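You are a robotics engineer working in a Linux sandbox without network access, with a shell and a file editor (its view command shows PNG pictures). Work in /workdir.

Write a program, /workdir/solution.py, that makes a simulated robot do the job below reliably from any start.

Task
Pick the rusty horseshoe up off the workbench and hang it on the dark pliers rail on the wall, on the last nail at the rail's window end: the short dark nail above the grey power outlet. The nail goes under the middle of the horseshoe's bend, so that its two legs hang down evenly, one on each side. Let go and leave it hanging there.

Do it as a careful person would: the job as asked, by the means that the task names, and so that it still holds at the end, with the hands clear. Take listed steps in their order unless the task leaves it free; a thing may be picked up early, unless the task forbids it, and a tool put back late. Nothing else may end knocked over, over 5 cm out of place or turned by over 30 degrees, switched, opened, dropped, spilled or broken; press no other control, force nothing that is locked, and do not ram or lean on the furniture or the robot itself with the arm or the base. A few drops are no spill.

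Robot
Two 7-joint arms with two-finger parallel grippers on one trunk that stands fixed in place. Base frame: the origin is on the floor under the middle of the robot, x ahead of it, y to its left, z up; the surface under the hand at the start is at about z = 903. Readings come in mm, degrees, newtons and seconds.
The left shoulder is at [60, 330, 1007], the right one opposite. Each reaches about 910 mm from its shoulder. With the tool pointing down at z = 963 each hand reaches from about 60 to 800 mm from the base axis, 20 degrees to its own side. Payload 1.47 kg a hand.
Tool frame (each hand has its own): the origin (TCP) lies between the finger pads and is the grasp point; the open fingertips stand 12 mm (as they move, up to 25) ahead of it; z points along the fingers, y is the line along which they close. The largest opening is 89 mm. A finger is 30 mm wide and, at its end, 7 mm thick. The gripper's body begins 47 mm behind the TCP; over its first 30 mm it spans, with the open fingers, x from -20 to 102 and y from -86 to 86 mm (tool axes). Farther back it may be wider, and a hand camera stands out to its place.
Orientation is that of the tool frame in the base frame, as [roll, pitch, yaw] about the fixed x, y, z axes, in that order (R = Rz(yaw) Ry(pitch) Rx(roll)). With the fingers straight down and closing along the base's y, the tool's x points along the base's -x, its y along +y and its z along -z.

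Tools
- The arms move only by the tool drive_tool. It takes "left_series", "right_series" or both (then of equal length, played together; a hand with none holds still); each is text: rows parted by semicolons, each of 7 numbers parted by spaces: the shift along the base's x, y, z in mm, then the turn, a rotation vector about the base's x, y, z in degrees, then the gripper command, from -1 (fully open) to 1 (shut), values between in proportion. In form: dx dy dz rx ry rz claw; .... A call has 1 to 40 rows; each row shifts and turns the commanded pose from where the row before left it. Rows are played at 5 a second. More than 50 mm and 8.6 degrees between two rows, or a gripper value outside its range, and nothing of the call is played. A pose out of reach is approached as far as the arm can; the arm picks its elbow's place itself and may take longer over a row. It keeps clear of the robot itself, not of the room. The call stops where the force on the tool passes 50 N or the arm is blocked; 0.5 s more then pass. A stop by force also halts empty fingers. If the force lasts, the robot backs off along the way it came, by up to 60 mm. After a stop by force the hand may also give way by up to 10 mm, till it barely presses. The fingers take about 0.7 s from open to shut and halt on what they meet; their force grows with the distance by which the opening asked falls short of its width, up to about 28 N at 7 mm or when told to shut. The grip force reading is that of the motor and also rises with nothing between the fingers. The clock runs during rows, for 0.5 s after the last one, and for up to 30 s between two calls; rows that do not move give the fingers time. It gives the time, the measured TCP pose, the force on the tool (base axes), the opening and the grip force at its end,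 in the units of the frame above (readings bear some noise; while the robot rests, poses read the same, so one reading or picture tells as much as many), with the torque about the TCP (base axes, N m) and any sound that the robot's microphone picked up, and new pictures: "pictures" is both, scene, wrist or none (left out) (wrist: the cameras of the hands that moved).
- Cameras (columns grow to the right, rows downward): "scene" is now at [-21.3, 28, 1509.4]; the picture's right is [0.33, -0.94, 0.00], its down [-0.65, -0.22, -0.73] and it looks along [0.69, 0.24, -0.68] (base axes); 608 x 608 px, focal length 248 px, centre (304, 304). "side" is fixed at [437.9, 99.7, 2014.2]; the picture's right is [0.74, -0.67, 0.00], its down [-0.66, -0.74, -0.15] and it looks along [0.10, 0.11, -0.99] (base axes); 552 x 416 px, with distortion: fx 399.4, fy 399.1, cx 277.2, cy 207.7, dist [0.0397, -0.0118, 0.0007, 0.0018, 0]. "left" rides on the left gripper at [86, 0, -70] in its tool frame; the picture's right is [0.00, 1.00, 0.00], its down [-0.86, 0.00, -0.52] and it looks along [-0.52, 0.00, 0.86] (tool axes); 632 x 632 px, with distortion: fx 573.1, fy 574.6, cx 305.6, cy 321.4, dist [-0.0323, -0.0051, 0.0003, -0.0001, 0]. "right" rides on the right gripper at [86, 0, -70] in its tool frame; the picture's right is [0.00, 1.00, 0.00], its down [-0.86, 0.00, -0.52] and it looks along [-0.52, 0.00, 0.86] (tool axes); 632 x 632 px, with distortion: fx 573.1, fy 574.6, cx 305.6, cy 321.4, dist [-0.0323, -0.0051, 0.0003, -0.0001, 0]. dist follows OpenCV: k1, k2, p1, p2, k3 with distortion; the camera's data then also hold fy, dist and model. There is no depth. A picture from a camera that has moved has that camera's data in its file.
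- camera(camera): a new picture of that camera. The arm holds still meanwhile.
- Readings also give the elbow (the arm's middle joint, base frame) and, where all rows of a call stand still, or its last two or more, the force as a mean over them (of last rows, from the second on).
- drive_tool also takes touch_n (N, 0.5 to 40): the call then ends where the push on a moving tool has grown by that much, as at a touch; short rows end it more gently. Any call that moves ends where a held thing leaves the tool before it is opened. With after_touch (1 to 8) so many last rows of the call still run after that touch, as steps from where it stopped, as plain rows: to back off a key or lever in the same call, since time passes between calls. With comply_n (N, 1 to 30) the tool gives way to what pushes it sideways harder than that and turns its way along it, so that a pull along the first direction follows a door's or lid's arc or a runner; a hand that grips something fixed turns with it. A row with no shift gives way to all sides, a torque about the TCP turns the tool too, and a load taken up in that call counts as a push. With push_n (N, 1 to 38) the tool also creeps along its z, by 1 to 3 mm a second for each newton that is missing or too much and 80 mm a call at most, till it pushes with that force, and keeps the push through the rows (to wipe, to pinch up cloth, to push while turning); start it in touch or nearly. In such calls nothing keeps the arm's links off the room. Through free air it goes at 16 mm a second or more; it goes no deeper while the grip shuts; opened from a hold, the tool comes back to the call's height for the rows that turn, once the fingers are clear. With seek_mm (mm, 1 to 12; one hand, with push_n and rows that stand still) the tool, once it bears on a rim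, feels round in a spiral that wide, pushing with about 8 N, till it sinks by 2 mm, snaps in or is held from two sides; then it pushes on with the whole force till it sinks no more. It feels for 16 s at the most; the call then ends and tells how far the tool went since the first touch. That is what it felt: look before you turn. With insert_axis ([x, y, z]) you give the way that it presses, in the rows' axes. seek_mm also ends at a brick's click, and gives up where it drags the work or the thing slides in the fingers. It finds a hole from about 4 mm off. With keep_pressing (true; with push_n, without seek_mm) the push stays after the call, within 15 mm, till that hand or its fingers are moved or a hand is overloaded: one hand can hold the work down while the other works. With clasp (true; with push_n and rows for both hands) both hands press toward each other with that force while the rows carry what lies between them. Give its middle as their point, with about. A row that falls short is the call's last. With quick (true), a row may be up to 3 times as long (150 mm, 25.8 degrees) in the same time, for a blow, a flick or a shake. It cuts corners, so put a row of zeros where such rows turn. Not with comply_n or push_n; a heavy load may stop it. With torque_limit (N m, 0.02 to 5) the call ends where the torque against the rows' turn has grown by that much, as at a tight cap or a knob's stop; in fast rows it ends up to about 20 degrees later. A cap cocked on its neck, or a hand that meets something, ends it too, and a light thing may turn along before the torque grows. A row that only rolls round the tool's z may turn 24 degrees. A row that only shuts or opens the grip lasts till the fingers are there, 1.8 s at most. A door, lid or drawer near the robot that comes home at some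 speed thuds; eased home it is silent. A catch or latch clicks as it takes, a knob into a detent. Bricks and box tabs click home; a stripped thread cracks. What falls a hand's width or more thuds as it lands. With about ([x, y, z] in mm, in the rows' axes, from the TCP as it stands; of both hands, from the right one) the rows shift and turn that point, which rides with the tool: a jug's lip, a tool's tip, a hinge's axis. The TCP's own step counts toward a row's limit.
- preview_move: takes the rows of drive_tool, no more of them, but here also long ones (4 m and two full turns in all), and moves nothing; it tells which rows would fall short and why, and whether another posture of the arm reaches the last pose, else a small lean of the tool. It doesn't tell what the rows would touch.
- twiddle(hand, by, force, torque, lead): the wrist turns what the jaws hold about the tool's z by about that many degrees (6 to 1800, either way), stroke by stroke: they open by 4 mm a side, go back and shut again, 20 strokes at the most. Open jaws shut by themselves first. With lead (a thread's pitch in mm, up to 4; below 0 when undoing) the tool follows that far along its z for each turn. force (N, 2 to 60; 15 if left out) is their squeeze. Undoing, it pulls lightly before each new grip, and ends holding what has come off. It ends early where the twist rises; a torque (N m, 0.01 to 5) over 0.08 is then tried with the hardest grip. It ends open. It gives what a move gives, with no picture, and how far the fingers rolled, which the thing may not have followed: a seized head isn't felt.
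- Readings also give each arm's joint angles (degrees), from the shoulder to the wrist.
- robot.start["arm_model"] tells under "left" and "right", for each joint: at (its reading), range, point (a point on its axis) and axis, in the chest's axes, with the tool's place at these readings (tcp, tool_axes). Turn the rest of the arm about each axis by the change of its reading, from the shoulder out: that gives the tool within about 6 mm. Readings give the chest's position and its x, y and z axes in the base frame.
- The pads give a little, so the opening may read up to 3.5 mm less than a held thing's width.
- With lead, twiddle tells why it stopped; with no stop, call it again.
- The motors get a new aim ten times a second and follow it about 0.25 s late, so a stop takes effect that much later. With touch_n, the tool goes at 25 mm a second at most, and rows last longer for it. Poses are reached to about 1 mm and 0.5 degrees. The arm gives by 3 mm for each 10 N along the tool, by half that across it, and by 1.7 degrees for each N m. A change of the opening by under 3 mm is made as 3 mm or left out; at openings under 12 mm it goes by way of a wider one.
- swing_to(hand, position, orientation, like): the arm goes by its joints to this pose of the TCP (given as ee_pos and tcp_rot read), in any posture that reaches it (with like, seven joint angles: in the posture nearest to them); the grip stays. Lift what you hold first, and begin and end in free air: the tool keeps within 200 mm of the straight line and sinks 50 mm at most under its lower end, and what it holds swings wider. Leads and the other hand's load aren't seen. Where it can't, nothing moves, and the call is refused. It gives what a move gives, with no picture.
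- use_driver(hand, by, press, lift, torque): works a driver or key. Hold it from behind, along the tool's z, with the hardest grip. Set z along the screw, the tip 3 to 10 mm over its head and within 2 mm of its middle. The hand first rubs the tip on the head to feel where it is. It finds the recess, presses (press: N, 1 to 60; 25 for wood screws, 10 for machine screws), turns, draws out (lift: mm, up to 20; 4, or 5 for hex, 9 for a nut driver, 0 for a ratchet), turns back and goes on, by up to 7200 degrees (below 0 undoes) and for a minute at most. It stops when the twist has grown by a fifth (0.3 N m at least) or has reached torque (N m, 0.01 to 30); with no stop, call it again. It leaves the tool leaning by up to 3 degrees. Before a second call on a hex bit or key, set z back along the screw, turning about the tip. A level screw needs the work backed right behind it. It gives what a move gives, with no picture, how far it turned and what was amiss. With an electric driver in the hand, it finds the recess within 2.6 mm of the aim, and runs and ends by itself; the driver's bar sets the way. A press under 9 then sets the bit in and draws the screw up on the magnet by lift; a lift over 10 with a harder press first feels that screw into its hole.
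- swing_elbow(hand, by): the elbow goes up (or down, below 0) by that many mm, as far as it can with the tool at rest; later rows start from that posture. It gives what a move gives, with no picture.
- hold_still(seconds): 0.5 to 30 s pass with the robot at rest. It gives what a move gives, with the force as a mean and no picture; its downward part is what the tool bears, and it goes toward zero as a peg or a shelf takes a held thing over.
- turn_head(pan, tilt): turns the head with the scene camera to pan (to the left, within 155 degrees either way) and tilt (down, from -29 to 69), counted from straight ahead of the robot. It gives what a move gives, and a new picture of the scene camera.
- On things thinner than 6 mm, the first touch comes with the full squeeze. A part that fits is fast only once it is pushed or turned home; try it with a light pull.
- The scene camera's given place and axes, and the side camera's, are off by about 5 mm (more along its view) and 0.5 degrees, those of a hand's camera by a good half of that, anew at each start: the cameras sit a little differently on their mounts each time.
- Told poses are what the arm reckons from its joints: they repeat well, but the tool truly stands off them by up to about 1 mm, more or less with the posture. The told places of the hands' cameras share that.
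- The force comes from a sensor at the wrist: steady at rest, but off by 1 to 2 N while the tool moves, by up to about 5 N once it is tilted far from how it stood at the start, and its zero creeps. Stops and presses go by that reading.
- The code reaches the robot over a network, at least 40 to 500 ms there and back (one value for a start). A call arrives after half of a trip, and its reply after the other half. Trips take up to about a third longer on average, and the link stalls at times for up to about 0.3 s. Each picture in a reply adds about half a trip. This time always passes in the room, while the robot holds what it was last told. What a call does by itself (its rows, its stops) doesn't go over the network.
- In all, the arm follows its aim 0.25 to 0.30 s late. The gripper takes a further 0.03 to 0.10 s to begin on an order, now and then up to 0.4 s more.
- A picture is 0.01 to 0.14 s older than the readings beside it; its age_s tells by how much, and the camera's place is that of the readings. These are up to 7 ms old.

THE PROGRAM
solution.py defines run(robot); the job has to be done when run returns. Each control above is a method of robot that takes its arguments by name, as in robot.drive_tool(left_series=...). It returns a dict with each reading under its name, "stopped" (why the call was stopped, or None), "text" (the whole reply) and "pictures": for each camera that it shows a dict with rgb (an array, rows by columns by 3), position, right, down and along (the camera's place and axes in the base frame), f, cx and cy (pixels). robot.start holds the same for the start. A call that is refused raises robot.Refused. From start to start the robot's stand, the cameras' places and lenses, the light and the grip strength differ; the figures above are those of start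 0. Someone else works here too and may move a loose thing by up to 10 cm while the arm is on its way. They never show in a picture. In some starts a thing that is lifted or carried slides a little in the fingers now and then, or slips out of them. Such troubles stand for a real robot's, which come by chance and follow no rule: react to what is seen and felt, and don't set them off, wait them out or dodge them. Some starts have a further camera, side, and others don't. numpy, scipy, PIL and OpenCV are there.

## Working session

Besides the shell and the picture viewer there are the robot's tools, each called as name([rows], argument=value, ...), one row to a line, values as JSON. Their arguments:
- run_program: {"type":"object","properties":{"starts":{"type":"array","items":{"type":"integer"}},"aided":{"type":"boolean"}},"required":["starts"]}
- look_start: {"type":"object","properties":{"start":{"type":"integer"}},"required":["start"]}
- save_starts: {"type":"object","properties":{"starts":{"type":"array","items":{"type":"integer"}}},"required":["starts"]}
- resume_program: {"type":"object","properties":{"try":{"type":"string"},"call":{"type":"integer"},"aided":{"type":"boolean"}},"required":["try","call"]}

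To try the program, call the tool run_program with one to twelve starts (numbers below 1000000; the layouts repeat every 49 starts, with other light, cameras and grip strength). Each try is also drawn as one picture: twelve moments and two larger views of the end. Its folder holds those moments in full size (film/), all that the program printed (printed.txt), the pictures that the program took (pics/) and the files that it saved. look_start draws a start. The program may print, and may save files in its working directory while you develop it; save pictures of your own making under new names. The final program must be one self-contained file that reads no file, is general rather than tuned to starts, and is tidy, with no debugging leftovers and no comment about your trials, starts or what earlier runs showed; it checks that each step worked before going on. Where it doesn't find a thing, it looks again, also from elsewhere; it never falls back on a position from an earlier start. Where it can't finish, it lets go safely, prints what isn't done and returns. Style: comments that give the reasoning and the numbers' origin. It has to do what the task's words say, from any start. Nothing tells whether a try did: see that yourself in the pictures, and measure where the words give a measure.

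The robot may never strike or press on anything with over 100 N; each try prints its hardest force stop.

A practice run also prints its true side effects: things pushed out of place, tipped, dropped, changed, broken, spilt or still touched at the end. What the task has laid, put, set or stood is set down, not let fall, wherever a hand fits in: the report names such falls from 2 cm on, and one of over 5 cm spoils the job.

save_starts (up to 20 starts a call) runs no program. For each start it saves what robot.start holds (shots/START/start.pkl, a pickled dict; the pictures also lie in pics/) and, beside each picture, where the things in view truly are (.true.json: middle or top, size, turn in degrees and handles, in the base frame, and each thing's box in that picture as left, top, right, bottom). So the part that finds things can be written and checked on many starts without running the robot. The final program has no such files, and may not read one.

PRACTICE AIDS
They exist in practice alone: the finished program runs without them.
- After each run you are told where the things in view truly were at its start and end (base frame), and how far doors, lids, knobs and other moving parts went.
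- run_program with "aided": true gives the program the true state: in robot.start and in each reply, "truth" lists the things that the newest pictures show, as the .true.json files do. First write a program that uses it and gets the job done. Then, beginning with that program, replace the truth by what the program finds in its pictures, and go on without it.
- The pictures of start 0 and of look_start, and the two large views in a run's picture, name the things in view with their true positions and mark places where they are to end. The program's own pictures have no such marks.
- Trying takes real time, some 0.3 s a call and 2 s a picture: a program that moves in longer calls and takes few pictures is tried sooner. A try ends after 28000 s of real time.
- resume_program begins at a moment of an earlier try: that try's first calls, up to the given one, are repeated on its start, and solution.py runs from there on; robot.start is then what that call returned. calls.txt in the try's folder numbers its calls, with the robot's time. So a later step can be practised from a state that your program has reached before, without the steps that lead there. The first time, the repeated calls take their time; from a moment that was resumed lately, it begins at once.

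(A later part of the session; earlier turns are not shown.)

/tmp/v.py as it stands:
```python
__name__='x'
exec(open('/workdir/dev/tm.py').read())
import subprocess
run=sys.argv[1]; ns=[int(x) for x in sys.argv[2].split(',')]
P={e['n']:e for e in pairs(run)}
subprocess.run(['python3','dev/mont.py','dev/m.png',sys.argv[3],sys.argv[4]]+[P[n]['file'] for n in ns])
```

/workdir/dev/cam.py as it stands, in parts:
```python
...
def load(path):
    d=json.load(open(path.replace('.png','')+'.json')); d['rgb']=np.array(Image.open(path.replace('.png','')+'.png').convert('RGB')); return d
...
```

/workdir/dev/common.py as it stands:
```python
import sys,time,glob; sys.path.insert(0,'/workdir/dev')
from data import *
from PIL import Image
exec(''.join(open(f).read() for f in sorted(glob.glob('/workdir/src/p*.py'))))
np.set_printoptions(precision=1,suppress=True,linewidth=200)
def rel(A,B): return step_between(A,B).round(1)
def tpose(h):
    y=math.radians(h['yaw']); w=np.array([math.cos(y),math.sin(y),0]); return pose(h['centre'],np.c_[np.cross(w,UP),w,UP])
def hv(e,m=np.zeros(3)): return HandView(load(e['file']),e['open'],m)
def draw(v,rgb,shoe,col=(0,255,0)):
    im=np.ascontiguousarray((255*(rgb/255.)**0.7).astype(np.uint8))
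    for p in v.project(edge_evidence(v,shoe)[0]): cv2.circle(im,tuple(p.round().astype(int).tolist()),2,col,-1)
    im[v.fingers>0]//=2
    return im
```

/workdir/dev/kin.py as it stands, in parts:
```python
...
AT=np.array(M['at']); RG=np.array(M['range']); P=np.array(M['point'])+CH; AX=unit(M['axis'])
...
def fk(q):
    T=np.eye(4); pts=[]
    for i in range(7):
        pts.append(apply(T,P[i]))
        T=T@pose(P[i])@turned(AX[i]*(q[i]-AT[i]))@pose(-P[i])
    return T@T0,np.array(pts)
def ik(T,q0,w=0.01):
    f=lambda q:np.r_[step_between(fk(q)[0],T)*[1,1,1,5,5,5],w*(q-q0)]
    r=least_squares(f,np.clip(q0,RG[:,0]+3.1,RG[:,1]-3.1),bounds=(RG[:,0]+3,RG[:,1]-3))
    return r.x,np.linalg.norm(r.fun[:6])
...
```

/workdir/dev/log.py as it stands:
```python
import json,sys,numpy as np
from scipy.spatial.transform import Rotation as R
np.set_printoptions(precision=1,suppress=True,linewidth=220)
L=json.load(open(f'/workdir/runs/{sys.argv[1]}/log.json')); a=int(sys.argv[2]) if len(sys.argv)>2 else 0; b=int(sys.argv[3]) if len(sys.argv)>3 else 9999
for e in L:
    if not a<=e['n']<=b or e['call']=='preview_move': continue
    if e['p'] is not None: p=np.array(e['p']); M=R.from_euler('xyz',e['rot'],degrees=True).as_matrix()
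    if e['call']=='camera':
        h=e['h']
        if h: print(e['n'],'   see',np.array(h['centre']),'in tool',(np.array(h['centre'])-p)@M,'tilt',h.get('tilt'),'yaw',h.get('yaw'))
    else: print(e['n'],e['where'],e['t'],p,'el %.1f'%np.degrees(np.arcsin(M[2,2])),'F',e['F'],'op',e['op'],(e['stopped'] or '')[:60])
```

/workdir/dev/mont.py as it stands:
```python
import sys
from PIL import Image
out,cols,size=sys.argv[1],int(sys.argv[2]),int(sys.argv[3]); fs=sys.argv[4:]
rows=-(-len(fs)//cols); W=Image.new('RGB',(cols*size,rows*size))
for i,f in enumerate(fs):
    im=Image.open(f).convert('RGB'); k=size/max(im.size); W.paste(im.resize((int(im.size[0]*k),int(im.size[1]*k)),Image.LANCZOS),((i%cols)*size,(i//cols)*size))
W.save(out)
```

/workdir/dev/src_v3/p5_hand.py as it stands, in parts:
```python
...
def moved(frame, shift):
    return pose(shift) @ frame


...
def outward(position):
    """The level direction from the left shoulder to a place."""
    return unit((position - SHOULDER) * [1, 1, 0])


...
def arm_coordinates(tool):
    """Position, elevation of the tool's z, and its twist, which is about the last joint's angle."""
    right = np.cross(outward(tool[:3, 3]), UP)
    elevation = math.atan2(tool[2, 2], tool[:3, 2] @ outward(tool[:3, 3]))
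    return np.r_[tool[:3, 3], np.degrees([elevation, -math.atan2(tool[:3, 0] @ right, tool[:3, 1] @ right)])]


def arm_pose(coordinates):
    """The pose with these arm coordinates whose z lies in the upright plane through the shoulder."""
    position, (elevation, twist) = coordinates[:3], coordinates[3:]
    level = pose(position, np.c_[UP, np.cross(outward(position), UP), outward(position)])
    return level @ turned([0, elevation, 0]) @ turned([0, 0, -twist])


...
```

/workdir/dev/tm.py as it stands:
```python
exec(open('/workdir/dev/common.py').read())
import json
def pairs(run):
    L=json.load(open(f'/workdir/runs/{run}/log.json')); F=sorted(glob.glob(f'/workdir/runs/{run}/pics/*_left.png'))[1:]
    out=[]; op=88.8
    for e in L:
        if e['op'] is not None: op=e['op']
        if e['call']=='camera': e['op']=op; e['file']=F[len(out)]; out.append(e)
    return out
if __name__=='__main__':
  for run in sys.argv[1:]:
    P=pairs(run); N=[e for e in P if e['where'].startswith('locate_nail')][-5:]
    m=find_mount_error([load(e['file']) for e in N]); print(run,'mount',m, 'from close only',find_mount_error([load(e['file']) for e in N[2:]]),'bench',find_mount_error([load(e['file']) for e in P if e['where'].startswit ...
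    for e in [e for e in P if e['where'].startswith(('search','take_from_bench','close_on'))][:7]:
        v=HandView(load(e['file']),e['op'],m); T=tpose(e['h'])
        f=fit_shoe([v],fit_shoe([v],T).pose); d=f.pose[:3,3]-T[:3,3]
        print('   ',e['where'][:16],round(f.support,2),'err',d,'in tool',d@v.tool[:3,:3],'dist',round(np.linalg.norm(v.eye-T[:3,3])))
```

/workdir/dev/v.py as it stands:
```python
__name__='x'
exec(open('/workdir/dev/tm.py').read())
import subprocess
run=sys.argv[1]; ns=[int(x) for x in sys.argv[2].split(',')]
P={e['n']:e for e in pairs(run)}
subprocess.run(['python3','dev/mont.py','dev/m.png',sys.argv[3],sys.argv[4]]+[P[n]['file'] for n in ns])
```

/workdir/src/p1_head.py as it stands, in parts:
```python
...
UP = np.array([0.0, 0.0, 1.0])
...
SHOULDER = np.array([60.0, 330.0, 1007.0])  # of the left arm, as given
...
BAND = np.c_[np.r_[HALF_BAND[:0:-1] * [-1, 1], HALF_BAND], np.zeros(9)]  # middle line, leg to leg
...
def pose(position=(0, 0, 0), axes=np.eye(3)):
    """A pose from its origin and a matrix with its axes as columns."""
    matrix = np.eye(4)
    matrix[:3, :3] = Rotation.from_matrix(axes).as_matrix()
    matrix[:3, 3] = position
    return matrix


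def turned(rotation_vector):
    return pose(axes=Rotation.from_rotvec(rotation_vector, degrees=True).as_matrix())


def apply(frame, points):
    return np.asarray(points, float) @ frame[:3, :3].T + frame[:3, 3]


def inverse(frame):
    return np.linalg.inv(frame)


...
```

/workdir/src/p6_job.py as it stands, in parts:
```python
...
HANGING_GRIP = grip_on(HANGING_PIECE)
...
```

run_program(starts=[23,3,26,27,28,29], aided=true)

```text
start 23: the program ran to its end; ended at 271 s after 137 calls; force stops 0; side effects: none; picture: runs/030_start23/film.png
truly, at the start (base frame, mm): horseshoe middle [365.0, 148.0, 907.0], turned -90.0 degrees; pincers nail top [884.0, 200.0, 1215.0], turned -90.0 degrees; rivet box middle [344.0, -17.0, 922.0], turned -94.0 degrees; jar lid middle [558.0, -141.0, 999.0], turned -90.0 degrees; rubber glove middle [382.0, 350.0, 915.0]; flashlight button middle [534.0, 55.0, 953.0], slid to -0.0 (shut 0.0, open 3.0); jar middle [558.0, -141.0, 953.0], turned -90.0 degrees; flashlight middle [526.0, 22.0, 927.0], turned -104.0 degrees; jar lid middle [638.0, -66.0, 974.0], turned -90.0 degrees
truly, at the end (base frame, mm): horseshoe middle [880.0, 200.0, 1171.0], turned -163.0 degrees; pincers nail top [884.0, 200.0, 1215.0], turned -90.0 degrees; flashlight middle [526.0, 22.0, 927.0], turned -104.0 degrees; rubber glove middle [602.0, 379.0, 916.0]; jar lid middle [638.0, -66.0, 974.0], turned -90.0 degrees; rubber glove middle [382.0, 350.0, 915.0]; work lamp middle [912.0, 115.0, 1209.0], turned -90.0 degrees; combination pliers middle [890.0, 357.0, 1175.0], turned 77.0 degrees; wooden dowel middle [688.0, 396.0, 909.0], turned -94.0 degrees; purple pliers jaw middle [890.0, 377.0, 1170.0], turned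 to 0.0 degrees (shut 0.0, open 28.0); jar middle [638.0, -66.0, 940.0], turned -90.0 degrees; jar lid middle [558.0, -141.0, 999.0], turned -90.0 degrees; soccer ball middle [825.0, 411.0, 1001.0], turned -70.0 degrees; rivet box middle [344.0, -17.0, 922.0], turned -94.0 degrees; slip-joint pliers middle [890.0, 442.0, 1173.0], turned 77.0 degrees; started nail middle [556.0, -400.0, 969.0], slid to 0.0 (shut 0.0, open 22.0)
truly, parts that move: flashlight button slides from 0 (shut) to 3 (open) mm: -0 at the start, -0 to -0 on the way, -0 at the end; started nail slides from 0 (shut) to 22 (open) mm: 0 at the start, 0 to 0 on the way, 0 at the end; purple pliers jaw turns from 0 (shut) to 28 (open) degrees: 0 at the start, 0 to 0 on the way, 0 at the end; third grey pliers jaw turns from 0 (shut) to 28 (open) degrees: 0 at the start, 0 to 0 on the way, 0 at the end; second red pliers jaw turns from 0 (shut) to 28 (open) degrees: 0.2 at the start, 0.2 to 0.2 on the way, 0.2 at the end
   [15] nail [ 871.6  199.5 1215.3] q [ 25.  -1.  -5. 133.  28. -46. -51.]
   [23] shoe at [365.9 145.2 908.7] yaw -90 tilt 1 grip hang
   [34] hold ok op 20.0 d -4.6 t 4  err [ 2.3 -1.6 -1.4]
Setback: the shoe has slid too far in the fingers to be carried.
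Setback: stopped in row 14 (left hand): the held thing left the tool; the commanded pose is now the measured one.
   [50] shoe at [418.  214.9 917.7] yaw -85 tilt 8 grip 0
   [78] shoe at [386.2 143.9 908.3] yaw -105 tilt 1 grip hang
   [89] hold ok op 20.0 d -4.0 t 4  err [ 0.8 -0.2 -0. ]
Setback: the shoe has slid too far in the fingers to be carried.
   [108] shoe at [385.9 146.  909.4] yaw -105 tilt 1 grip hang
   [119] hold ok op 20.5 d 0.5 t 1  err [ 2.  -1.  -0.3]
   [121] hold ok op 20.0 d 5.4 t 1  err [ 1.6  1.3 -1.2]
   [124] hold ok op 20.0 d 5.9 t 2 [-1.4  1.9  0.4] err [ 2.3  1.7 -1.3]
   [134] hangs [ 0.9  0.6 -7.6] -0.2
The horseshoe hangs evenly on the nail.

start 3: the program ran to its end; ended at 380 s after 211 calls; force stops 0; side effects: none; picture: runs/030_start3/film.png
truly, at the start (base frame, mm): horseshoe middle [365.0, 198.0, 907.0], turned -90.0 degrees; pincers nail top [884.0, 250.0, 1215.0], turned -90.0 degrees; jar lid middle [558.0, -91.0, 999.0], turned -90.0 degrees; rivet box middle [344.0, 33.0, 922.0], turned -94.0 degrees; jar middle [558.0, -91.0, 953.0], turned -90.0 degrees; flashlight button middle [534.0, 105.0, 953.0], slid to -0.0 (shut 0.0, open 3.0); jar lid middle [638.0, -16.0, 974.0], turned -90.0 degrees; flashlight middle [526.0, 72.0, 927.0], turned -104.0 degrees; rubber glove middle [382.0, 400.0, 915.0]; jar middle [638.0, -16.0, 940.0], turned -90.0 degrees
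truly, at the end (base frame, mm): horseshoe middle [885.0, 250.0, 1171.0], turned -154.0 degrees; pincers nail top [884.0, 250.0, 1215.0], turned -90.0 degrees; flashlight button middle [534.0, 105.0, 953.0], slid to -0.0 (shut 0.0, open 3.0); flashlight middle [526.0, 72.0, 927.0], turned -104.0 degrees; jar lid middle [638.0, -16.0, 974.0], turned -90.0 degrees; rubber glove middle [602.0, 429.0, 916.0]; work lamp middle [912.0, 165.0, 1209.0], turned -90.0 degrees; rubber glove middle [382.0, 399.0, 915.0]; combination pliers middle [890.0, 407.0, 1175.0], turned 77.0 degrees; jar middle [638.0, -16.0, 940.0], turned -90.0 degrees; jar lid middle [558.0, -91.0, 999.0], turned -90.0 degrees; purple pliers jaw middle [890.0, 427.0, 1170.0], turned to 0.0 degrees (shut 0.0, open 28.0); wooden dowel middle [688.0, 446.0, 909.0], turned -94.0 degrees; rivet box middle [344.0, 33.0, 922.0], turned -94.0 degrees; soccer ball middle [825.0, 461.0, 1001.0], turned -70.0 degrees; started nail middle [556.0, -350.0, 969.0], slid to 0.0 (shut 0.0, open 22.0)
truly, parts that move: flashlight button slides from 0 (shut) to 3 (open) mm: -0 at the start, -0 to -0 on the way, -0 at the end; purple pliers jaw turns from 0 (shut) to 28 (open) degrees: 0 at the start, 0 to 0 on the way, 0 at the end; third grey pliers jaw turns from 0 (shut) to 28 (open) degrees: 0 at the start, 0 to 0 on the way, 0 at the end; second red pliers jaw turns from 0 (shut) to 28 (open) degrees: 0.2 at the start, 0.2 to 0.2 on the way, 0.2 at the end; started nail slides from 0 (shut) to 22 (open) mm: 0 at the start, 0 to 0 on the way, 0 at the end
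   [16] nail [ 872.   248.1 1215.6] q [ 20.  -5. -11. 138.  13. -44. -41.]
   [24] shoe at [366.1 199.5 908. ] yaw -90 tilt 1 grip hang
   [35] hold ok op 20.1 d -4.1 t 3  err [ 1.9  0.3 -0.9]
Setback: the shoe has slid too far in the fingers to be carried.
Setback: stopped in row 13 (left hand): the held thing left the tool; the commanded pose is now the measured one.
   [51] shoe at [400.8 202.4 906.9] yaw -97 tilt 2 grip hang
Setback: stopped in row 5 (left hand): the held thing left the tool; the commanded pose is now the measured one.
   [73] shoe at [408.2 203.3 907.2] yaw -97 tilt 2 grip hang
   [84] hold ok op 20.1 d -2.3 t 2  err [ 1.3 -0.2 -1.9]
Setback: the shoe has slid too far in the fingers to be carried.
   [103] shoe at [386.1 202.3 908.1] yaw -91 tilt 0 grip hang
Setback: stopped in row 6 (left hand): the held thing left the tool; the commanded pose is now the measured one.
   [125] shoe at [412.9 204.3 907.8] yaw -93 tilt 2 grip hang
   [136] hold ok op 20.1 d 1.4 t 1  err [ 3.1 -0.6 -2.8]
   [138] hold ok op 20.1 d 8.8 t 1  err [ 0.9  0.4 -0.4]
   [141] hold ok op 19.7 d 9.1 t 2 [-1.8  2.8  0.5] err [ 1.7  0.3 -0.6]
   [151] hangs [ 0.5  0.5 -3.9] -0.1
The horseshoe hangs askew; setting it right.
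   [157] hold ok op 20.1 d 4.9 t 0 [-0.2  0.7  4.7] err [ 2.3  1.3 -2. ]
   [161] hold BAD op 18.0 d 72.5 t 0  err 
Setback: the shoe wasn't felt and seen to rest on the nail.
   [181] shoe at [397.  203.4 908.1] yaw -122 tilt 2 grip hang
   [192] hold ok op 20.1 d -2.0 t 2  err [ 2.1 -0.3 -0.8]
   [194] hold ok op 20.1 d -2.0 t 0  err [ 1.7  0.4 -1.4]
   [197] hold ok op 20.1 d -2.2 t 2 [ 2.9  1.6 -3.4] err [ 2.3  0.6 -0.7]
   [208] hangs [  0.4   0.7 -11.5] 0.8
The horseshoe hangs evenly on the nail.

start 26: the program ran to its end; ended at 279 s after 162 calls; force stops 0; side effects: none; picture: runs/030_start26/film.png
truly, at the start (base frame, mm): horseshoe middle [365.0, 148.0, 907.0], turned -90.0 degrees; pincers nail top [884.0, 200.0, 1215.0], turned -90.0 degrees; rivet box middle [344.0, -17.0, 922.0], turned -94.0 degrees; jar lid middle [558.0, -141.0, 999.0], turned -90.0 degrees; rubber glove middle [382.0, 350.0, 915.0]; flashlight button middle [534.0, 55.0, 953.0], slid to -0.0 (shut 0.0, open 3.0); jar middle [558.0, -141.0, 953.0], turned -90.0 degrees; flashlight middle [526.0, 22.0, 927.0], turned -104.0 degrees; jar lid middle [638.0, -66.0, 974.0], turned -90.0 degrees
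truly, at the end (base frame, mm): horseshoe middle [879.0, 200.0, 1171.0], turned 111.0 degrees; pincers nail top [884.0, 200.0, 1215.0], turned -90.0 degrees; flashlight middle [526.0, 22.0, 927.0], turned -104.0 degrees; rubber glove middle [602.0, 379.0, 916.0]; rubber glove middle [382.0, 350.0, 915.0]; jar lid middle [638.0, -66.0, 974.0], turned -90.0 degrees; combination pliers middle [890.0, 357.0, 1175.0], turned 77.0 degrees; work lamp middle [912.0, 115.0, 1209.0], turned -90.0 degrees; wooden dowel middle [688.0, 396.0, 909.0], turned -94.0 degrees; purple pliers jaw middle [890.0, 377.0, 1170.0], turned to 0.0 degrees (shut 0.0, open 28.0); jar middle [638.0, -66.0, 940.0], turned -90.0 degrees; jar lid middle [558.0, -141.0, 999.0], turned -90.0 degrees; soccer ball middle [825.0, 411.0, 1001.0], turned -70.0 degrees; rivet box middle [344.0, -17.0, 922.0], turned -94.0 degrees; slip-joint pliers middle [890.0, 442.0, 1173.0], turned 77.0 degrees; started nail middle [556.0, -400.0, 969.0], slid to 0.0 (shut 0.0, open 22.0)
truly, parts that move: flashlight button slides from 0 (shut) to 3 (open) mm: -0 at the start, -0 to -0 on the way, -0 at the end; purple pliers jaw turns from 0 (shut) to 28 (open) degrees: 0 at the start, 0 to 0 on the way, 0 at the end; third grey pliers jaw turns from 0 (shut) to 28 (open) degrees: 0 at the start, 0 to 0 on the way, 0 at the end; second red pliers jaw turns from 0 (shut) to 28 (open) degrees: 0.2 at the start, 0.2 to 0.2 on the way, 0.2 at the end; started nail slides from 0 (shut) to 22 (open) mm: 0 at the start, 0 to 0 on the way, 0 at the end
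   [15] nail [ 871.9  200.8 1214.6] q [ 26.  -1.  -8. 132.  27. -44. -50.]
   [23] shoe at [365.4 148.5 908.7] yaw -90 tilt 1 grip hang
   [34] hold ok op 20.0 d 0.3 t 0  err [ 0.8 -0.   0.1]
   [36] hold ok op 20.0 d 2.7 t 2  err [ 0.9 -0.  -0.5]
   [39] hold BAD op 11.7 d 72.5 t 0  err 
Setback: the shoe wasn't felt and seen to rest on the nail.
   [59] shoe at [385.5 148.6 908.3] yaw -127 tilt 1 grip hang
Setback: stopped in row 11 (left hand): the held thing left the tool; the commanded pose is now the measured one.
   [81] shoe at [398.9 136.5 907.8] yaw -91 tilt 1 grip hang
   [92] hold ok op 20.0 d -3.0 t 4  err [ 0.3 -0.  -0.3]
Setback: the shoe has slid too far in the fingers to be carried.
   [111] shoe at [386.4 149.4 908.5] yaw -91 tilt 1 grip hang
Setback: stopped in row 4 (left hand): the held thing left the tool; the commanded pose is now the measured one.
   [133] shoe at [384.4 151.3 908.2] yaw -91 tilt 1 grip hang
   [144] hold ok op 20.0 d 0.2 t 0  err [ 0.1 -0.5  0.3]
   [146] hold ok op 20.0 d 5.8 t 1  err [ 0.7 -0.3 -0.3]
   [149] hold ok op 20.0 d 6.0 t 1 [-0.3  0.4  0.6] err [ 1.1 -0.5  0.7]
   [159] hangs [ 0.3  0.7 -6.7] 0.0
The horseshoe hangs evenly on the nail.

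start 27: the program ran to its end; ended at 287 s after 162 calls; force stops 0; side effects: none; picture: runs/030_start27/film.png
truly, at the start (base frame, mm): horseshoe middle [365.0, 198.0, 907.0], turned -90.0 degrees; pincers nail top [884.0, 250.0, 1215.0], turned -90.0 degrees; rivet box middle [344.0, 33.0, 922.0], turned -94.0 degrees; jar lid middle [558.0, -91.0, 999.0], turned -90.0 degrees; flashlight button middle [534.0, 105.0, 953.0], slid to -0.0 (shut 0.0, open 3.0); flashlight middle [526.0, 72.0, 927.0], turned -104.0 degrees; jar middle [558.0, -91.0, 953.0], turned -90.0 degrees; jar lid middle [638.0, -16.0, 974.0], turned -90.0 degrees
truly, at the end (base frame, mm): horseshoe middle [881.0, 249.0, 1171.0], turned 130.0 degrees; pincers nail top [884.0, 250.0, 1215.0], turned -90.0 degrees; flashlight button middle [534.0, 105.0, 953.0], slid to -0.0 (shut 0.0, open 3.0); flashlight middle [526.0, 72.0, 927.0], turned -104.0 degrees; jar lid middle [638.0, -16.0, 974.0], turned -90.0 degrees; rubber glove middle [602.0, 429.0, 916.0]; work lamp middle [912.0, 165.0, 1209.0], turned -90.0 degrees; rubber glove middle [382.0, 400.0, 915.0]; combination pliers middle [890.0, 407.0, 1175.0], turned 77.0 degrees; jar middle [638.0, -16.0, 940.0], turned -90.0 degrees; jar lid middle [558.0, -91.0, 999.0], turned -90.0 degrees; purple pliers jaw middle [890.0, 427.0, 1170.0], turned to 0.0 degrees (shut 0.0, open 28.0); wooden dowel middle [688.0, 446.0, 909.0], turned -94.0 degrees; rivet box middle [344.0, 33.0, 922.0], turned -94.0 degrees; soccer ball middle [825.0, 461.0, 1001.0], turned -70.0 degrees; started nail middle [556.0, -350.0, 969.0], slid to 0.0 (shut 0.0, open 22.0)
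truly, parts that move: flashlight button slides from 0 (shut) to 3 (open) mm: -0 at the start, -0 to -0 on the way, -0 at the end; purple pliers jaw turns from 0 (shut) to 28 (open) degrees: 0 at the start, 0 to 0 on the way, 0 at the end; third grey pliers jaw turns from 0 (shut) to 28 (open) degrees: 0 at the start, 0 to 0 on the way, 0 at the end; second red pliers jaw turns from 0 (shut) to 28 (open) degrees: 0.2 at the start, 0.2 to 0.2 on the way, 0.2 at the end; started nail slides from 0 (shut) to 22 (open) mm: 0 at the start, 0 to 0 on the way, 0 at the end
   [15] nail [ 872.   250.6 1214.8] q [ 18.  -4.  -7. 137.  17. -44. -43.]
   [23] shoe at [364.4 196.5 908. ] yaw -90 tilt 1 grip hang
   [34] hold BAD op 20.0 d 72.5 t 0  err [  2.9   0.8 -85.5]
Setback: the shoe has slid too far in the fingers to be carried.
   [53] shoe at [423.6 182.  908. ] yaw -121 tilt 1 grip 0
   [81] shoe at [384.  194.8 908.2] yaw -90 tilt 0 grip hang
Setback: stopped in row 5 (left hand): the held thing left the tool; the commanded pose is now the measured one.
   [103] shoe at [389.3 194.7 908.9] yaw -90 tilt 1 grip hang
   [114] hold ok op 20.0 d -3.2 t 2  err [ 1.9 -0.2 -1. ]
Setback: the shoe has slid too far in the fingers to be carried.
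   [133] shoe at [384.  197.3 909.5] yaw -90 tilt 2 grip hang
   [144] hold ok op 20.0 d -0.1 t 1  err [ 1.7 -0.8 -0.4]
   [146] hold ok op 19.5 d 17.7 t 1  err [ 2.  -0.5 -0.4]
   [149] hold ok op 19.5 d 17.6 t 2 [-1.7  1.4 -0.2] err [ 2.4  0.3 -0.1]
   [159] hangs [-0.3 -0.4 -8.6] -1.1
The horseshoe hangs evenly on the nail.

start 28: the program ran to its end; ended at 97 s after 51 calls; force stops 0; side effects: none; picture: runs/030_start28/film.png
truly, at the start (base frame, mm): horseshoe middle [365.0, 98.0, 907.0], turned -90.0 degrees; pincers nail top [884.0, 150.0, 1215.0], turned -90.0 degrees; rivet box middle [344.0, -67.0, 922.0], turned -94.0 degrees; jar lid middle [558.0, -191.0, 999.0], turned -90.0 degrees; flashlight button middle [534.0, 5.0, 953.0], slid to -0.0 (shut 0.0, open 3.0); rubber glove middle [382.0, 300.0, 915.0]; flashlight middle [526.0, -28.0, 927.0], turned -104.0 degrees; jar middle [558.0, -191.0, 953.0], turned -90.0 degrees
truly, at the end (base frame, mm): horseshoe middle [880.0, 150.0, 1171.0], turned -142.0 degrees; pincers nail top [884.0, 150.0, 1215.0], turned -90.0 degrees; flashlight button middle [534.0, 5.0, 953.0], slid to -0.0 (shut 0.0, open 3.0); flashlight middle [526.0, -28.0, 927.0], turned -104.0 degrees; rubber glove middle [602.0, 329.0, 916.0]; rubber glove middle [382.0, 300.0, 915.0]; combination pliers middle [890.0, 307.0, 1175.0], turned 77.0 degrees; wooden dowel middle [688.0, 346.0, 909.0], turned -94.0 degrees; jar lid middle [638.0, -116.0, 974.0], turned -90.0 degrees; purple pliers jaw middle [890.0, 327.0, 1170.0], turned to 0.0 degrees (shut 0.0, open 28.0); work lamp middle [912.0, 65.0, 1209.0], turned -90.0 degrees; jar lid middle [558.0, -191.0, 999.0], turned -90.0 degrees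; soccer ball middle [825.0, 361.0, 1001.0], turned -70.0 degrees; jar middle [638.0, -116.0, 940.0], turned -90.0 degrees; slip-joint pliers middle [890.0, 392.0, 1173.0], turned 77.0 degrees; rivet box middle [344.0, -67.0, 922.0], turned -94.0 degrees
truly, parts that move: flashlight button slides from 0 (shut) to 3 (open) mm: -0 at the start, -0 to -0 on the way, -0 at the end; purple pliers jaw turns from 0 (shut) to 28 (open) degrees: 0 at the start, 0 to 0 on the way, 0 at the end; third grey pliers jaw turns from 0 (shut) to 28 (open) degrees: 0 at the start, 0 to 0 on the way, 0 at the end; second red pliers jaw turns from 0 (shut) to 28 (open) degrees: 0.2 at the start, 0.2 to 0.2 on the way, 0.2 at the end
   [13] nail [ 871.6  150.1 1215.7] q [ 70.   6. -44. 126.  38. -46. -54.]
   [22] shoe at [366.4  96.9 908. ] yaw -90 tilt 1 grip hang
   [33] hold ok op 20.0 d 0.3 t 0  err [ 0.7 -0.3  0.1]
   [35] hold ok op 20.0 d 0.3 t 0  err [ 1.8 -0.2  0.2]
   [38] hold ok op 20.0 d 0.2 t 0 [ 0.1 -0.2 -0.3] err [ 1.6 -0.7  0.3]
   [48] hangs [ 0.4  0.4 -7.3] 0.3
The horseshoe hangs evenly on the nail.

start 29: the program ran to its end; ended at 90 s after 52 calls; force stops 0; side effects: none; picture: runs/030_start29/film.png
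truly, at the start (base frame, mm): horseshoe middle [365.0, 148.0, 907.0], turned -90.0 degrees; pincers nail top [884.0, 200.0, 1215.0], turned -90.0 degrees; rivet box middle [344.0, -17.0, 922.0], turned -94.0 degrees; jar lid middle [558.0, -141.0, 999.0], turned -90.0 degrees; rubber glove middle [382.0, 350.0, 915.0]; flashlight button middle [534.0, 55.0, 953.0], slid to -0.0 (shut 0.0, open 3.0); jar middle [558.0, -141.0, 953.0], turned -90.0 degrees; flashlight middle [526.0, 22.0, 927.0], turned -104.0 degrees; jar lid middle [638.0, -66.0, 974.0], turned -90.0 degrees
truly, at the end (base frame, mm): horseshoe middle [879.0, 200.0, 1171.0], turned 122.0 degrees; pincers nail top [884.0, 200.0, 1215.0], turned -90.0 degrees; flashlight middle [526.0, 22.0, 927.0], turned -104.0 degrees; rubber glove middle [602.0, 379.0, 916.0]; rubber glove middle [382.0, 350.0, 915.0]; jar lid middle [638.0, -66.0, 974.0], turned -90.0 degrees; combination pliers middle [890.0, 357.0, 1175.0], turned 77.0 degrees; work lamp middle [912.0, 115.0, 1209.0], turned -90.0 degrees; wooden dowel middle [688.0, 396.0, 909.0], turned -94.0 degrees; purple pliers jaw middle [890.0, 377.0, 1170.0], turned to 0.0 degrees (shut 0.0, open 28.0); jar middle [638.0, -66.0, 940.0], turned -90.0 degrees; jar lid middle [558.0, -141.0, 999.0], turned -90.0 degrees; soccer ball middle [825.0, 411.0, 1001.0], turned -70.0 degrees; rivet box middle [344.0, -17.0, 922.0], turned -94.0 degrees; slip-joint pliers middle [890.0, 442.0, 1173.0], turned 77.0 degrees; started nail middle [556.0, -400.0, 969.0], slid to 0.0 (shut 0.0, open 22.0)
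truly, parts that move: flashlight button slides from 0 (shut) to 3 (open) mm: -0 at the start, -0 to -0 on the way, -0 at the end; started nail slides from 0 (shut) to 22 (open) mm: 0 at the start, 0 to 0 on the way, 0 at the end; purple pliers jaw turns from 0 (shut) to 28 (open) degrees: 0 at the start, 0 to 0 on the way, 0 at the end; third grey pliers jaw turns from 0 (shut) to 28 (open) degrees: 0 at the start, 0 to 0 on the way, 0 at the end; second red pliers jaw turns from 0 (shut) to 28 (open) degrees: 0.2 at the start, 0.2 to 0.2 on the way, 0.2 at the end
   [15] nail [ 871.6  199.7 1214.6] q [  2.  -2.  18. 134.  29. -45. -51.]
   [23] shoe at [364.9 147.3 907.4] yaw -91 tilt 1 grip hang
   [34] hold ok op 20.0 d 0.5 t 1  err [ 1.1 -0.7 -0.8]
   [36] hold ok op 20.0 d 7.2 t 1  err [ 0.8  0.4 -1.1]
   [39] hold ok op 20.0 d 7.6 t 2 [-1.2  1.2  1.2] err [ 2.  -0.  -0.8]
   [49] hangs [ 0.5  0.6 -6.1] -0.0
The horseshoe hangs evenly on the nail.
```

```bash
cd /workdir && python3 dev/log.py 030_start27 30 48 | cut -c1-170; python3 dev/log.py 030_start26 68 72 | cut -c1-170;python3 dev/log.py 030_start23 33 41 | cut -c1-170; python3 dev/v.py 030_start27 32,34 2 500; cat dev/kin.py
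```

```text
30 close_on<take_from_bench 49.6 [420.4 209.2 927.7] el -89.5 F [-1.0, 0.8, 2.5] op 36.0 
31 close_on<take_from_bench 51.1 [420.6 209.2 928.5] el -89.6 F [-0.9, 0.8, 3.9] op 20.0 
32    see [366. 199. 907.] in tool [ 7.7 54.9 21.7] tilt 0 yaw -90.0
33 stand_up 55.4 [ 425.6  208.5 1137.9] el 6.6 F [-0.8, -0.1, -4.6] op 20.0 
34    see [ 455.  171. 1094.] in tool [ 6.9 54.4 34.5] tilt 100 yaw -102.0
35 withdraw 58.1 [ 425.6  208.5 1138.1] el 7.1 F [-0.9, -0.2, -4.6] op 20.0 
36 lay_down<withdraw 59.5 [ 425.6  208.5 1138.1] el 7.1 F [-0.9, -0.2, -4.6] op 20.0 
38 lay_down<withdraw 62.6 [ 424.2  187.7 1052.1] el -51.6 F [-1.0, 0.3, -3.4] op 20.0 
39 lay_down<withdraw 64.2 [ 425.1  187.8 1042.1] el -52.1 F [-0.8, 0.0, -3.4] op 20.0 
40 lay_down<withdraw 67.6 [ 424.3  187.1 1011.8] el -52.1 F [-0.9, 0.3, -3.0] op 20.0 stopped in row 14 (left hand): the force on the tool changed
41 let_go<lay_down 69.2 [ 425.   187.7 1012.7] el -52.1 F [-1.0, 0.1, -0.5] op 33.6 
42 let_go<lay_down 75.7 [ 438.   179.7 1093.5] el -89.7 F [-0.2, 0.3, -0.1] op 33.6 
43 withdraw 77.7 [ 438.1  179.8 1123.4] el -89.7 F [-0.4, 0.4, 0.1] op 33.6 
44 withdraw 79.2 [ 437.7  179.8 1163.4] el -89.7 F [-0.2, 0.3, 0.0] op 33.6 
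45 withdraw 81.0 [ 437.8  179.8 1163.4] el -89.7 F [-0.2, 0.5, -0.3] op 88.3 
46 travel<search_bench 84.7 [ 327.6  224.6 1170.4] el -61.3 F [-0.5, 0.0, -0.1] op 88.3 
47    see [425. 184. 907.] in tool [-33.9   2.2 281.7] tilt 0 yaw -121.0
48 search_bench 88.0 [ 464.8  225.5 1169.2] el -59.3 F [-1.0, 0.0, -0.3] op 88.3 
33 stand_up 62.8 [ 406.5  164.1 1138.4] el 6.7 F [0.3, -0.2, -2.9] op 20.0 
34    see [ 424.  121. 1095.] in tool [ 5.6 56.3 29. ] tilt 95 yaw -112.0
35 withdraw 66.0 [ 407.   163.3 1138.6] el 6.9 F [0.1, 0.1, -2.7] op 20.0 
36 lay_down<withdraw 67.5 [ 406.9  163.3 1138.6] el 6.9 F [0.2, 0.0, -2.7] op 20.0 
38 lay_down<withdraw 71.5 [ 439.8  142.7 1043.2] el -86.2 F [0.3, 0.3, 0.4] op 0.0 stopped in row 14 (left hand): the held thing left the tool;
39 withdraw 73.0 [ 439.9  142.7 1043.1] el -86.3 F [0.1, 0.1, 0.1] op 0.0 
40 withdraw 74.9 [ 438.4  143.8 1073.5] el -86.2 F [0.1, 0.1, 0.0] op 0.0 
41 withdraw 76.8 [ 438.4  143.7 1163. ] el -86.2 F [0.4, 0.2, -0.1] op 0.0 
import sys; sys.path.insert(0,'/workdir/dev')
from common import *
import pickle
from scipy.optimize import least_squares
S=pickle.load(open('/workdir/shots/0/start.pkl','rb')); M=S['arm_model']['left']; CH=np.array([0,0,1006.9])
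AT=np.array(M['at']); RG=np.array(M['range']); P=np.array(M['point'])+CH; AX=unit(M['axis'])
T0=pose(np.array(M['tcp'])+CH,np.array(M['tool_axes']).T)
def fk(q):
    T=np.eye(4); pts=[]
    for i in range(7):
        pts.append(apply(T,P[i]))
        T=T@pose(P[i])@turned(AX[i]*(q[i]-AT[i]))@pose(-P[i])
    return T@T0,np.array(pts)
def ik(T,q0,w=0.01):
    f=lambda q:np.r_[step_between(fk(q)[0],T)*[1,1,1,5,5,5],w*(q-q0)]
    r=least_squares(f,np.clip(q0,RG[:,0]+3.1,RG[:,1]-3.1),bounds=(RG[:,0]+3,RG[:,1]-3))
    return r.x,np.linalg.norm(r.fun[:6])
if __name__=='__main__':
    for reach in (385,420,450,500):
      for z in (1060,1100,1140,1190):
        p=SHOULDER+reach*outward(np.array([411,176,0.])); p[2]=z
        T=arm_pose(np.r_[p,8,-75]); q,e=ik(T,np.array([22,0,0,60,0,-38,-75.]))
        print(reach,z,q,round(e,1),'elbow',fk(q)[1][3],'wrist',fk(q)[1][4])Traceback (most recent call last):
  File "/workdir/dev/log.py", line 10, in <module>
    if h: print(e['n'],'   see',np.array(h['centre']),'in tool',(np.array(h['centre'])-p)@M,'tilt',h.get('tilt'),'yaw',h.get('yaw'))
                                                                                       ^
NameError: name 'p' is not defined. Did you mean: 'np'?
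```

View /workdir/dev/m.png

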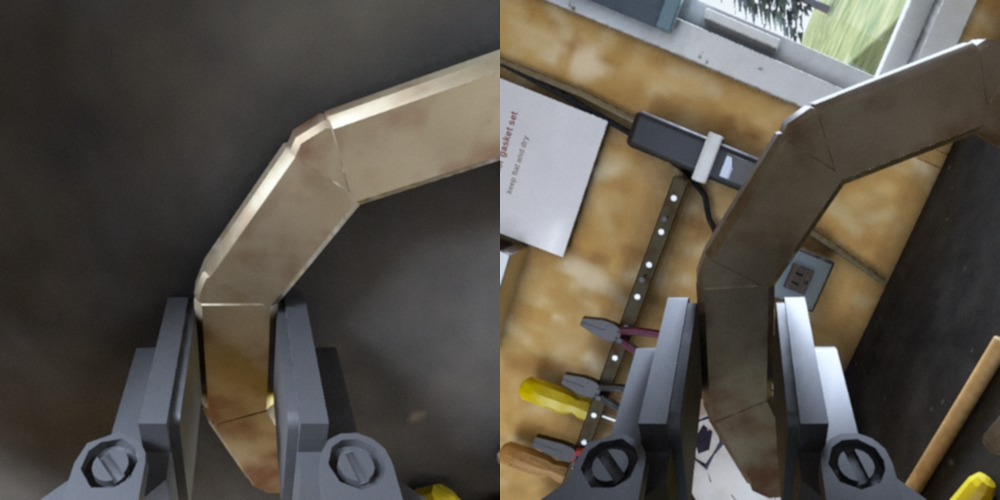

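```bash
cd /workdir && sed -i 's/^L=json.load/p=np.zeros(3); M=np.eye(3)\nL=json.load/' dev/log.py && cat > /tmp/k.py <<'EOF'
__name__='x'
exec(open('/workdir/dev/kin.py').read())
print(RG.T)
T,pts=fk(AT); print(pts, T[:3,3], np.linalg.norm(pts-T[:3,3],axis=1))
for ny in (150,200,250):
    shoe=pose([365,ny-51,907])@turned(UP*-180)   # bend toward -y
    flat=shoe@HANGING_GRIP; c=arm_coordinates(flat); print(ny,c,math.dist(c[:2],SHOULDER[:2]))
for el,z in ((-70,980),(-50,1012),(-30,1032),(-30,1060),(-20,1045),(-20,1080),(-10,1060),(-10,1080),(-10,1110),(7,1100),(7,1138),(7,1170)):
    for reach in range(260,460,5):
        p=SHOULDER+reach*outward(np.array([420,208,0.])); p[2]=z
        T=arm_pose(np.r_[p,el,-70]); q,e=ik(T,np.array([18,0,0,60,0,-30-el,-70.]))
        if e<0.5 and abs(q[2])<20: print(el,z,'min reach',reach,q,'wrist',fk(q)[1][5]); break
EOF
python3 /tmp/k.py; python3 - <<'EOF'
import json
for r in ('030_start27','030_start28','030_start29'):
    L=json.load(open(f'/workdir/runs/{r}/log.json'))
    print([(e['where'][:8],e['q']) for e in L if e['where'].startswith(('stand_up','close_on')) and e['q']][:3])
EOF
```

```text
[[-175. -116. -175.   -3. -175.  -95. -175.]
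 [ 175.  118.  175.  181.  175.  178.  175.]]
[[  60.   330.  1006.9]
 [  60.   330.  1006.9]
 [ -10.8  463.7 1257.8]
 [  25.2  435.1 1283.2]
 [ 214.9  321.1 1555.8]
 [ 214.9  321.1 1555.8]
 [ 276.7  276.6 1458.8]] [ 276.7  276.5 1309. ] [375.6 375.6 346.9 298.4 258.3 258.3 149.8]
150 [419.8 111.1 928.5 -90.  -56.2] 421.11432236389203
200 [419.8 161.1 928.5 -90.  -62.4] 397.42580754148315
250 [419.8 211.1 928.5 -90.  -69.3] 378.8895254556399
-70 980 min reach 260 [ 18.5 -66.2   0.1 166.9   0.2  59.3 -70.2] wrist [ 158.5  296.4 1185.9]
-50 1012 min reach 260 [ 18.6 -91.1   0.1 177.6   0.2  53.5 -70.1] wrist [ 100.7  316.  1152.2]
-30 1032 min reach 355 [  16.7  -59.9   18.5  178.    50.4    2.2 -102.8] wrist [ 150.3  255.9 1100.1]
-30 1060 min reach 335 [ 10.3 -74.3  18.5 178.   40.9  17.7 -95.5] wrist [ 131.8  271.1 1124. ]
-20 1045 min reach 305 [  56.8  -65.9    6.8  178.   100.6  -35.7 -149.7] wrist [ 100.8  237.2 1116.7]
-20 1080 min reach 350 [  21.1  -64.7   18.   178.    58.1   -4.4 -109.2] wrist [ 137.3  253.1 1109. ]
-10 1060 min reach 410 [ 18.4 -24.6   0.2 176.9  -0.2 -52.3 -69.8] wrist [ 205.7  280.9 1027.9]
-10 1080 min reach 415 [ 18.4 -29.3   0.2 175.2  -0.2 -45.9 -69.8] wrist [ 210.4  279.4 1047.9]
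-10 1110 min reach 295 [-25.8 -72.1  -6.9 175.7 -97.1 -44.2  10.6] wrist [ 131.2  385.2 1140.7]
7 1100 min reach 385 [ 18.3 -13.3   0.3 177.9  -0.  -81.7 -69.9] wrist [201.4 282.2 994.4]
7 1138 min reach 385 [ 18.4 -27.3   0.3 177.6  -0.1 -67.3 -69.8] wrist [ 201.5  282.4 1032.4]
7 1170 min reach 360 [-22.8 -49.9  19.3 178.  -30.2 -58.9 -33.3] wrist [ 190.6  333.8 1079.4]
[('close_on', [8.5, -14.4, 9.8, 138.4, 2.6, 56.2, -70.8]), ('close_on', [8.5, -14.5, 9.7, 138.4, 2.7, 56.1, -70.9]), ('stand_up', [31.5, -28.6, -10.4, 177.6, 3.4, -66.4, -75.5])]
[('close_on', [45.6, -7.0, -13.8, 131.3, -1.7, 54.8, -54.3]), ('close_on', [45.6, -7.2, -13.8, 131.4, -1.7, 54.7, -54.4]), ('stand_up', [13.7, -28.3, 13.2, 177.5, -6.1, -67.5, -46.5])]
[('close_on', [26.2, -10.9, -0.7, 135.5, -0.2, 55.4, -62.1]), ('close_on', [26.2, -11.0, -0.7, 135.5, -0.2, 55.5, -61.8]), ('stand_up', [23.6, -27.9, 1.2, 177.9, -0.8, -67.0, -61.2])]
```

```bash
cd /workdir && cat > /tmp/k.py <<'EOF'
__name__='x'
exec(open('/workdir/dev/kin.py').read())
def tipping(flat,held,off,angles):
    way=apply(turned(UP*off),outward(flat[:3,3])); band=apply(flat@held,BAND)
    edge=band[np.argmin(band@way)]-way*10-UP*4
    return [moved(pose(edge)@turned(np.cross(way,UP)*a)@pose(-edge)@flat,10*UP) for a in angles]
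for ny in (150,250):
  for off in (25,35,45):
    shoe=pose([365,ny-51,907])@turned(UP*-180)
    flat=shoe@HANGING_GRIP
    q,e=ik(flat,np.array([20,-10,0,135,0,55,-62.]))
    print(ny,off)
    for a,T in zip(range(0,101,5),tipping(flat,inverse(HANGING_GRIP),off,range(0,101,5))):
        q,e=ik(T,q)
        if a%20==0: print('  ',a,T[:3,3],q.round(),round(e,1),'elbow',fk(q)[1][3].round(),'wrist',fk(q)[1][4].round(),'j7',fk(q)[1][6].round())
EOF
python3 /tmp/k.py
```

```text
150 25
   0 [419.8 111.1 938.5] [ 25.  -7.   6. 130.   1.  57. -57.] 0.0 elbow [  70.  319. 1304.] wrist [ 354.  150. 1185.] j7 [ 420.  111. 1088.]
   20 [403.9 112.9 978.1] [ 25. -25.  11. 145.  -7.  42. -48.] 0.0 elbow [ -15.  353. 1294.] wrist [ 265.  171. 1188.] j7 [ 353.  119. 1119.]
   40 [ 375.5  116.  1009.8] [ 21. -44.  20. 160. -15.  29. -36.] 0.0 elbow [-104.  375. 1251.] wrist [ 183.  192. 1164.] j7 [ 280.  127. 1125.]
   60 [ 338.1  120.1 1029.8] [ 21. -66.  34. 174. -19.  20. -23.] 0.0 elbow [-185.  390. 1165.] wrist [ 113.  210. 1119.] j7 [ 209.  134. 1105.]
   80 [ 296.1  124.8 1035.8] [ 67. -63.  15. 178. -78.  60.  32.] 0.0 elbow [ -45.  544. 1185.] wrist [  67.  220. 1108.] j7 [ 149.  141. 1062.]
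   100 [ 254.6  129.4 1026.9] [148. -40. -36. 178. -90. 130.  65.] 2.5 elbow [ 210.  388. 1257.] wrist [   5.  196. 1046.] j7 [ 107.  143. 1001.]
150 35
   0 [419.8 111.1 938.5] [ 25.  -7.   6. 130.   1.  57. -57.] 0.0 elbow [  70.  319. 1304.] wrist [ 354.  150. 1185.] j7 [ 420.  111. 1088.]
   20 [403.7 110.1 978.5] [ 24. -24.  13. 143. -11.  45. -44.] 0.0 elbow [  -9.  348. 1296.] wrist [ 268.  157. 1193.] j7 [ 353.  107. 1119.]
   40 [ 375.   108.2 1010.6] [ 21. -40.  24. 155. -22.  36. -29.] 0.0 elbow [ -90.  364. 1261.] wrist [ 185.  164. 1177.] j7 [ 279.  102. 1125.]
   60 [ 337.1  105.8 1030.9] [ 19. -58.  40. 165. -29.  32. -13.] 0.0 elbow [-167.  373. 1194.] wrist [ 111.  166. 1141.] j7 [ 208.   97. 1106.]
   80 [ 294.6  103.  1037. ] [ 24. -74.  60. 171. -31.  35.   4.] 0.0 elbow [-209.  400. 1112.] wrist [  48.  163. 1087.] j7 [ 147.   94. 1063.]
   100 [ 252.5  100.3 1028.1] [ 30. -81.  86. 171. -28.  46.  21.] 0.0 elbow [-217.  427. 1059.] wrist [   0.  155. 1014.] j7 [ 105.   91. 1002.]
150 45
   0 [419.8 111.1 938.5] [ 25.  -7.   6. 130.   1.  57. -57.] 0.0 elbow [  70.  319. 1304.] wrist [ 354.  150. 1185.] j7 [ 420.  111. 1088.]
   20 [404.1 107.3 978.7] [ 25. -21.  14. 140. -14.  49. -41.] 0.0 elbow [   1.  343. 1298.] wrist [ 272.  143. 1198.] j7 [ 354.   95. 1119.]
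   40 [ 376.1  100.5 1010.9] [ 21. -34.  27. 149. -28.  45. -23.] 0.0 elbow [ -66.  354. 1275.] wrist [ 192.  132. 1190.] j7 [ 283.   78. 1126.]
   60 [ 339.1   91.5 1031.3] [ 19. -46.  43. 155. -37.  46.  -7.] 0.0 elbow [-127.  356. 1237.] wrist [ 116.  115. 1160.] j7 [ 213.   61. 1106.]
   80 [ 297.5   81.3 1037.5] [ 17. -56.  63. 157. -42.  52.   9.] 0.0 elbow [-173.  353. 1191.] wrist [  49.   94. 1106.] j7 [ 154.   46. 1064.]
   100 [ 256.3   71.3 1028.6] [ 13. -64.  87. 156. -41.  61.  21.] 0.0 elbow [-207.  337. 1138.] wrist [  -2.   74. 1026.] j7 [ 113.   36. 1003.]
250 25
   0 [419.8 211.1 938.5] [ 20. -16.  -2. 138.  -1.  58. -69.] 0.0 elbow [  34.  341. 1303.] wrist [ 348.  236. 1185.] j7 [ 420.  211. 1088.]
   20 [403.8 209.2 978.7] [ 18. -34.   6. 152.  -9.  46. -59.] 0.0 elbow [ -58.  363. 1278.] wrist [ 257.  236. 1189.] j7 [ 353.  203. 1119.]
   40 [ 375.1  205.9 1010.9] [ 16. -55.  16. 165. -16.  37. -48.] 0.0 elbow [-148.  376. 1215.] wrist [ 171.  237. 1166.] j7 [ 280.  195. 1126.]
   60 [ 337.3  201.4 1031.3] [ 22. -79.  30. 178. -19.  35. -36.] 0.0 elbow [-209.  408. 1106.] wrist [  98.  239. 1120.] j7 [ 208.  186. 1106.]
   80 [ 294.8  196.4 1037.5] [140. -79. -30. 178. -90. 141.  25.] 2.9 elbow [ 291.  487. 1109.] wrist [  51.  231. 1119.] j7 [ 147.  177. 1065.]
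   100 [ 252.7  191.4 1028.6] [172. -55. -57. 174. -72. 158.  70.] 0.0 elbow [ 289.  318. 1197.] wrist [  -4.  182. 1058.] j7 [ 106.  174. 1003.]
250 35
   0 [419.8 211.1 938.5] [ 20. -16.  -2. 138.  -1.  58. -69.] 0.0 elbow [  34.  341. 1303.] wrist [ 348.  236. 1185.] j7 [ 420.  211. 1088.]
   20 [404.4 206.5 978.5] [ 18. -32.   8. 150. -12.  48. -56.] 0.0 elbow [ -50.  358. 1282.] wrist [ 262.  223. 1193.] j7 [ 355.  192. 1119.]
   40 [ 376.8  198.2 1010.6] [ 16. -50.  20. 160. -21.  42. -42.] 0.0 elbow [-130.  364. 1233.] wrist [ 179.  209. 1177.] j7 [ 285.  171. 1125.]
   60 [ 340.5  187.3 1030.9] [ 18. -67.  37. 169. -26.  42. -28.] 0.0 elbow [-191.  380. 1158.] wrist [ 106.  194. 1139.] j7 [ 216.  150. 1106.]
   80 [ 299.6  175.  1037. ] [ 27. -78.  59. 174. -26.  48. -12.] 0.0 elbow [-211.  417. 1092.] wrist [  45.  178. 1083.] j7 [ 158.  133. 1063.]
   100 [ 259.2  162.9 1028.1] [ 31. -79.  87. 172. -23.  59.   5.] 0.0 elbow [-213.  433. 1067.] wrist [   2.  161. 1010.] j7 [ 118.  121. 1002.]
250 45
   0 [419.8 211.1 938.5] [ 20. -16.  -2. 138.  -1.  58. -69.] 0.0 elbow [  34.  341. 1303.] wrist [ 348.  236. 1185.] j7 [ 420.  211. 1088.]
   20 [405.6 204.  977.2] [ 18. -30.   9. 147. -15.  51. -53.] 0.0 elbow [ -38.  353. 1287.] wrist [ 270.  210. 1197.] j7 [ 360.  181. 1118.]
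   40 [ 380.5  191.4 1008.1] [ 16. -43.  24. 155. -26.  49. -37.] 0.0 elbow [-104.  354. 1254.] wrist [ 194.  180. 1186.] j7 [ 295.  148. 1123.]
   60 [ 347.5  174.8 1027.5] [ 15. -54.  41. 160. -33.  51. -22.] 0.0 elbow [-155.  352. 1211.] wrist [ 124.  147. 1154.] j7 [ 232.  116. 1102.]
   80 [ 310.6  156.2 1033.2] [ 15. -61.  63. 162. -35.  57.  -7.] 0.0 elbow [-188.  347. 1171.] wrist [  64.  114. 1098.] j7 [ 179.   90. 1059.]
   100 [ 274.1  137.8 1024.3] [ 10. -66.  87. 159. -34.  66.   5.] 0.0 elbow [-211.  323. 1129.] wrist [  21.   85. 1018.] j7 [142.  72. 998.]
```

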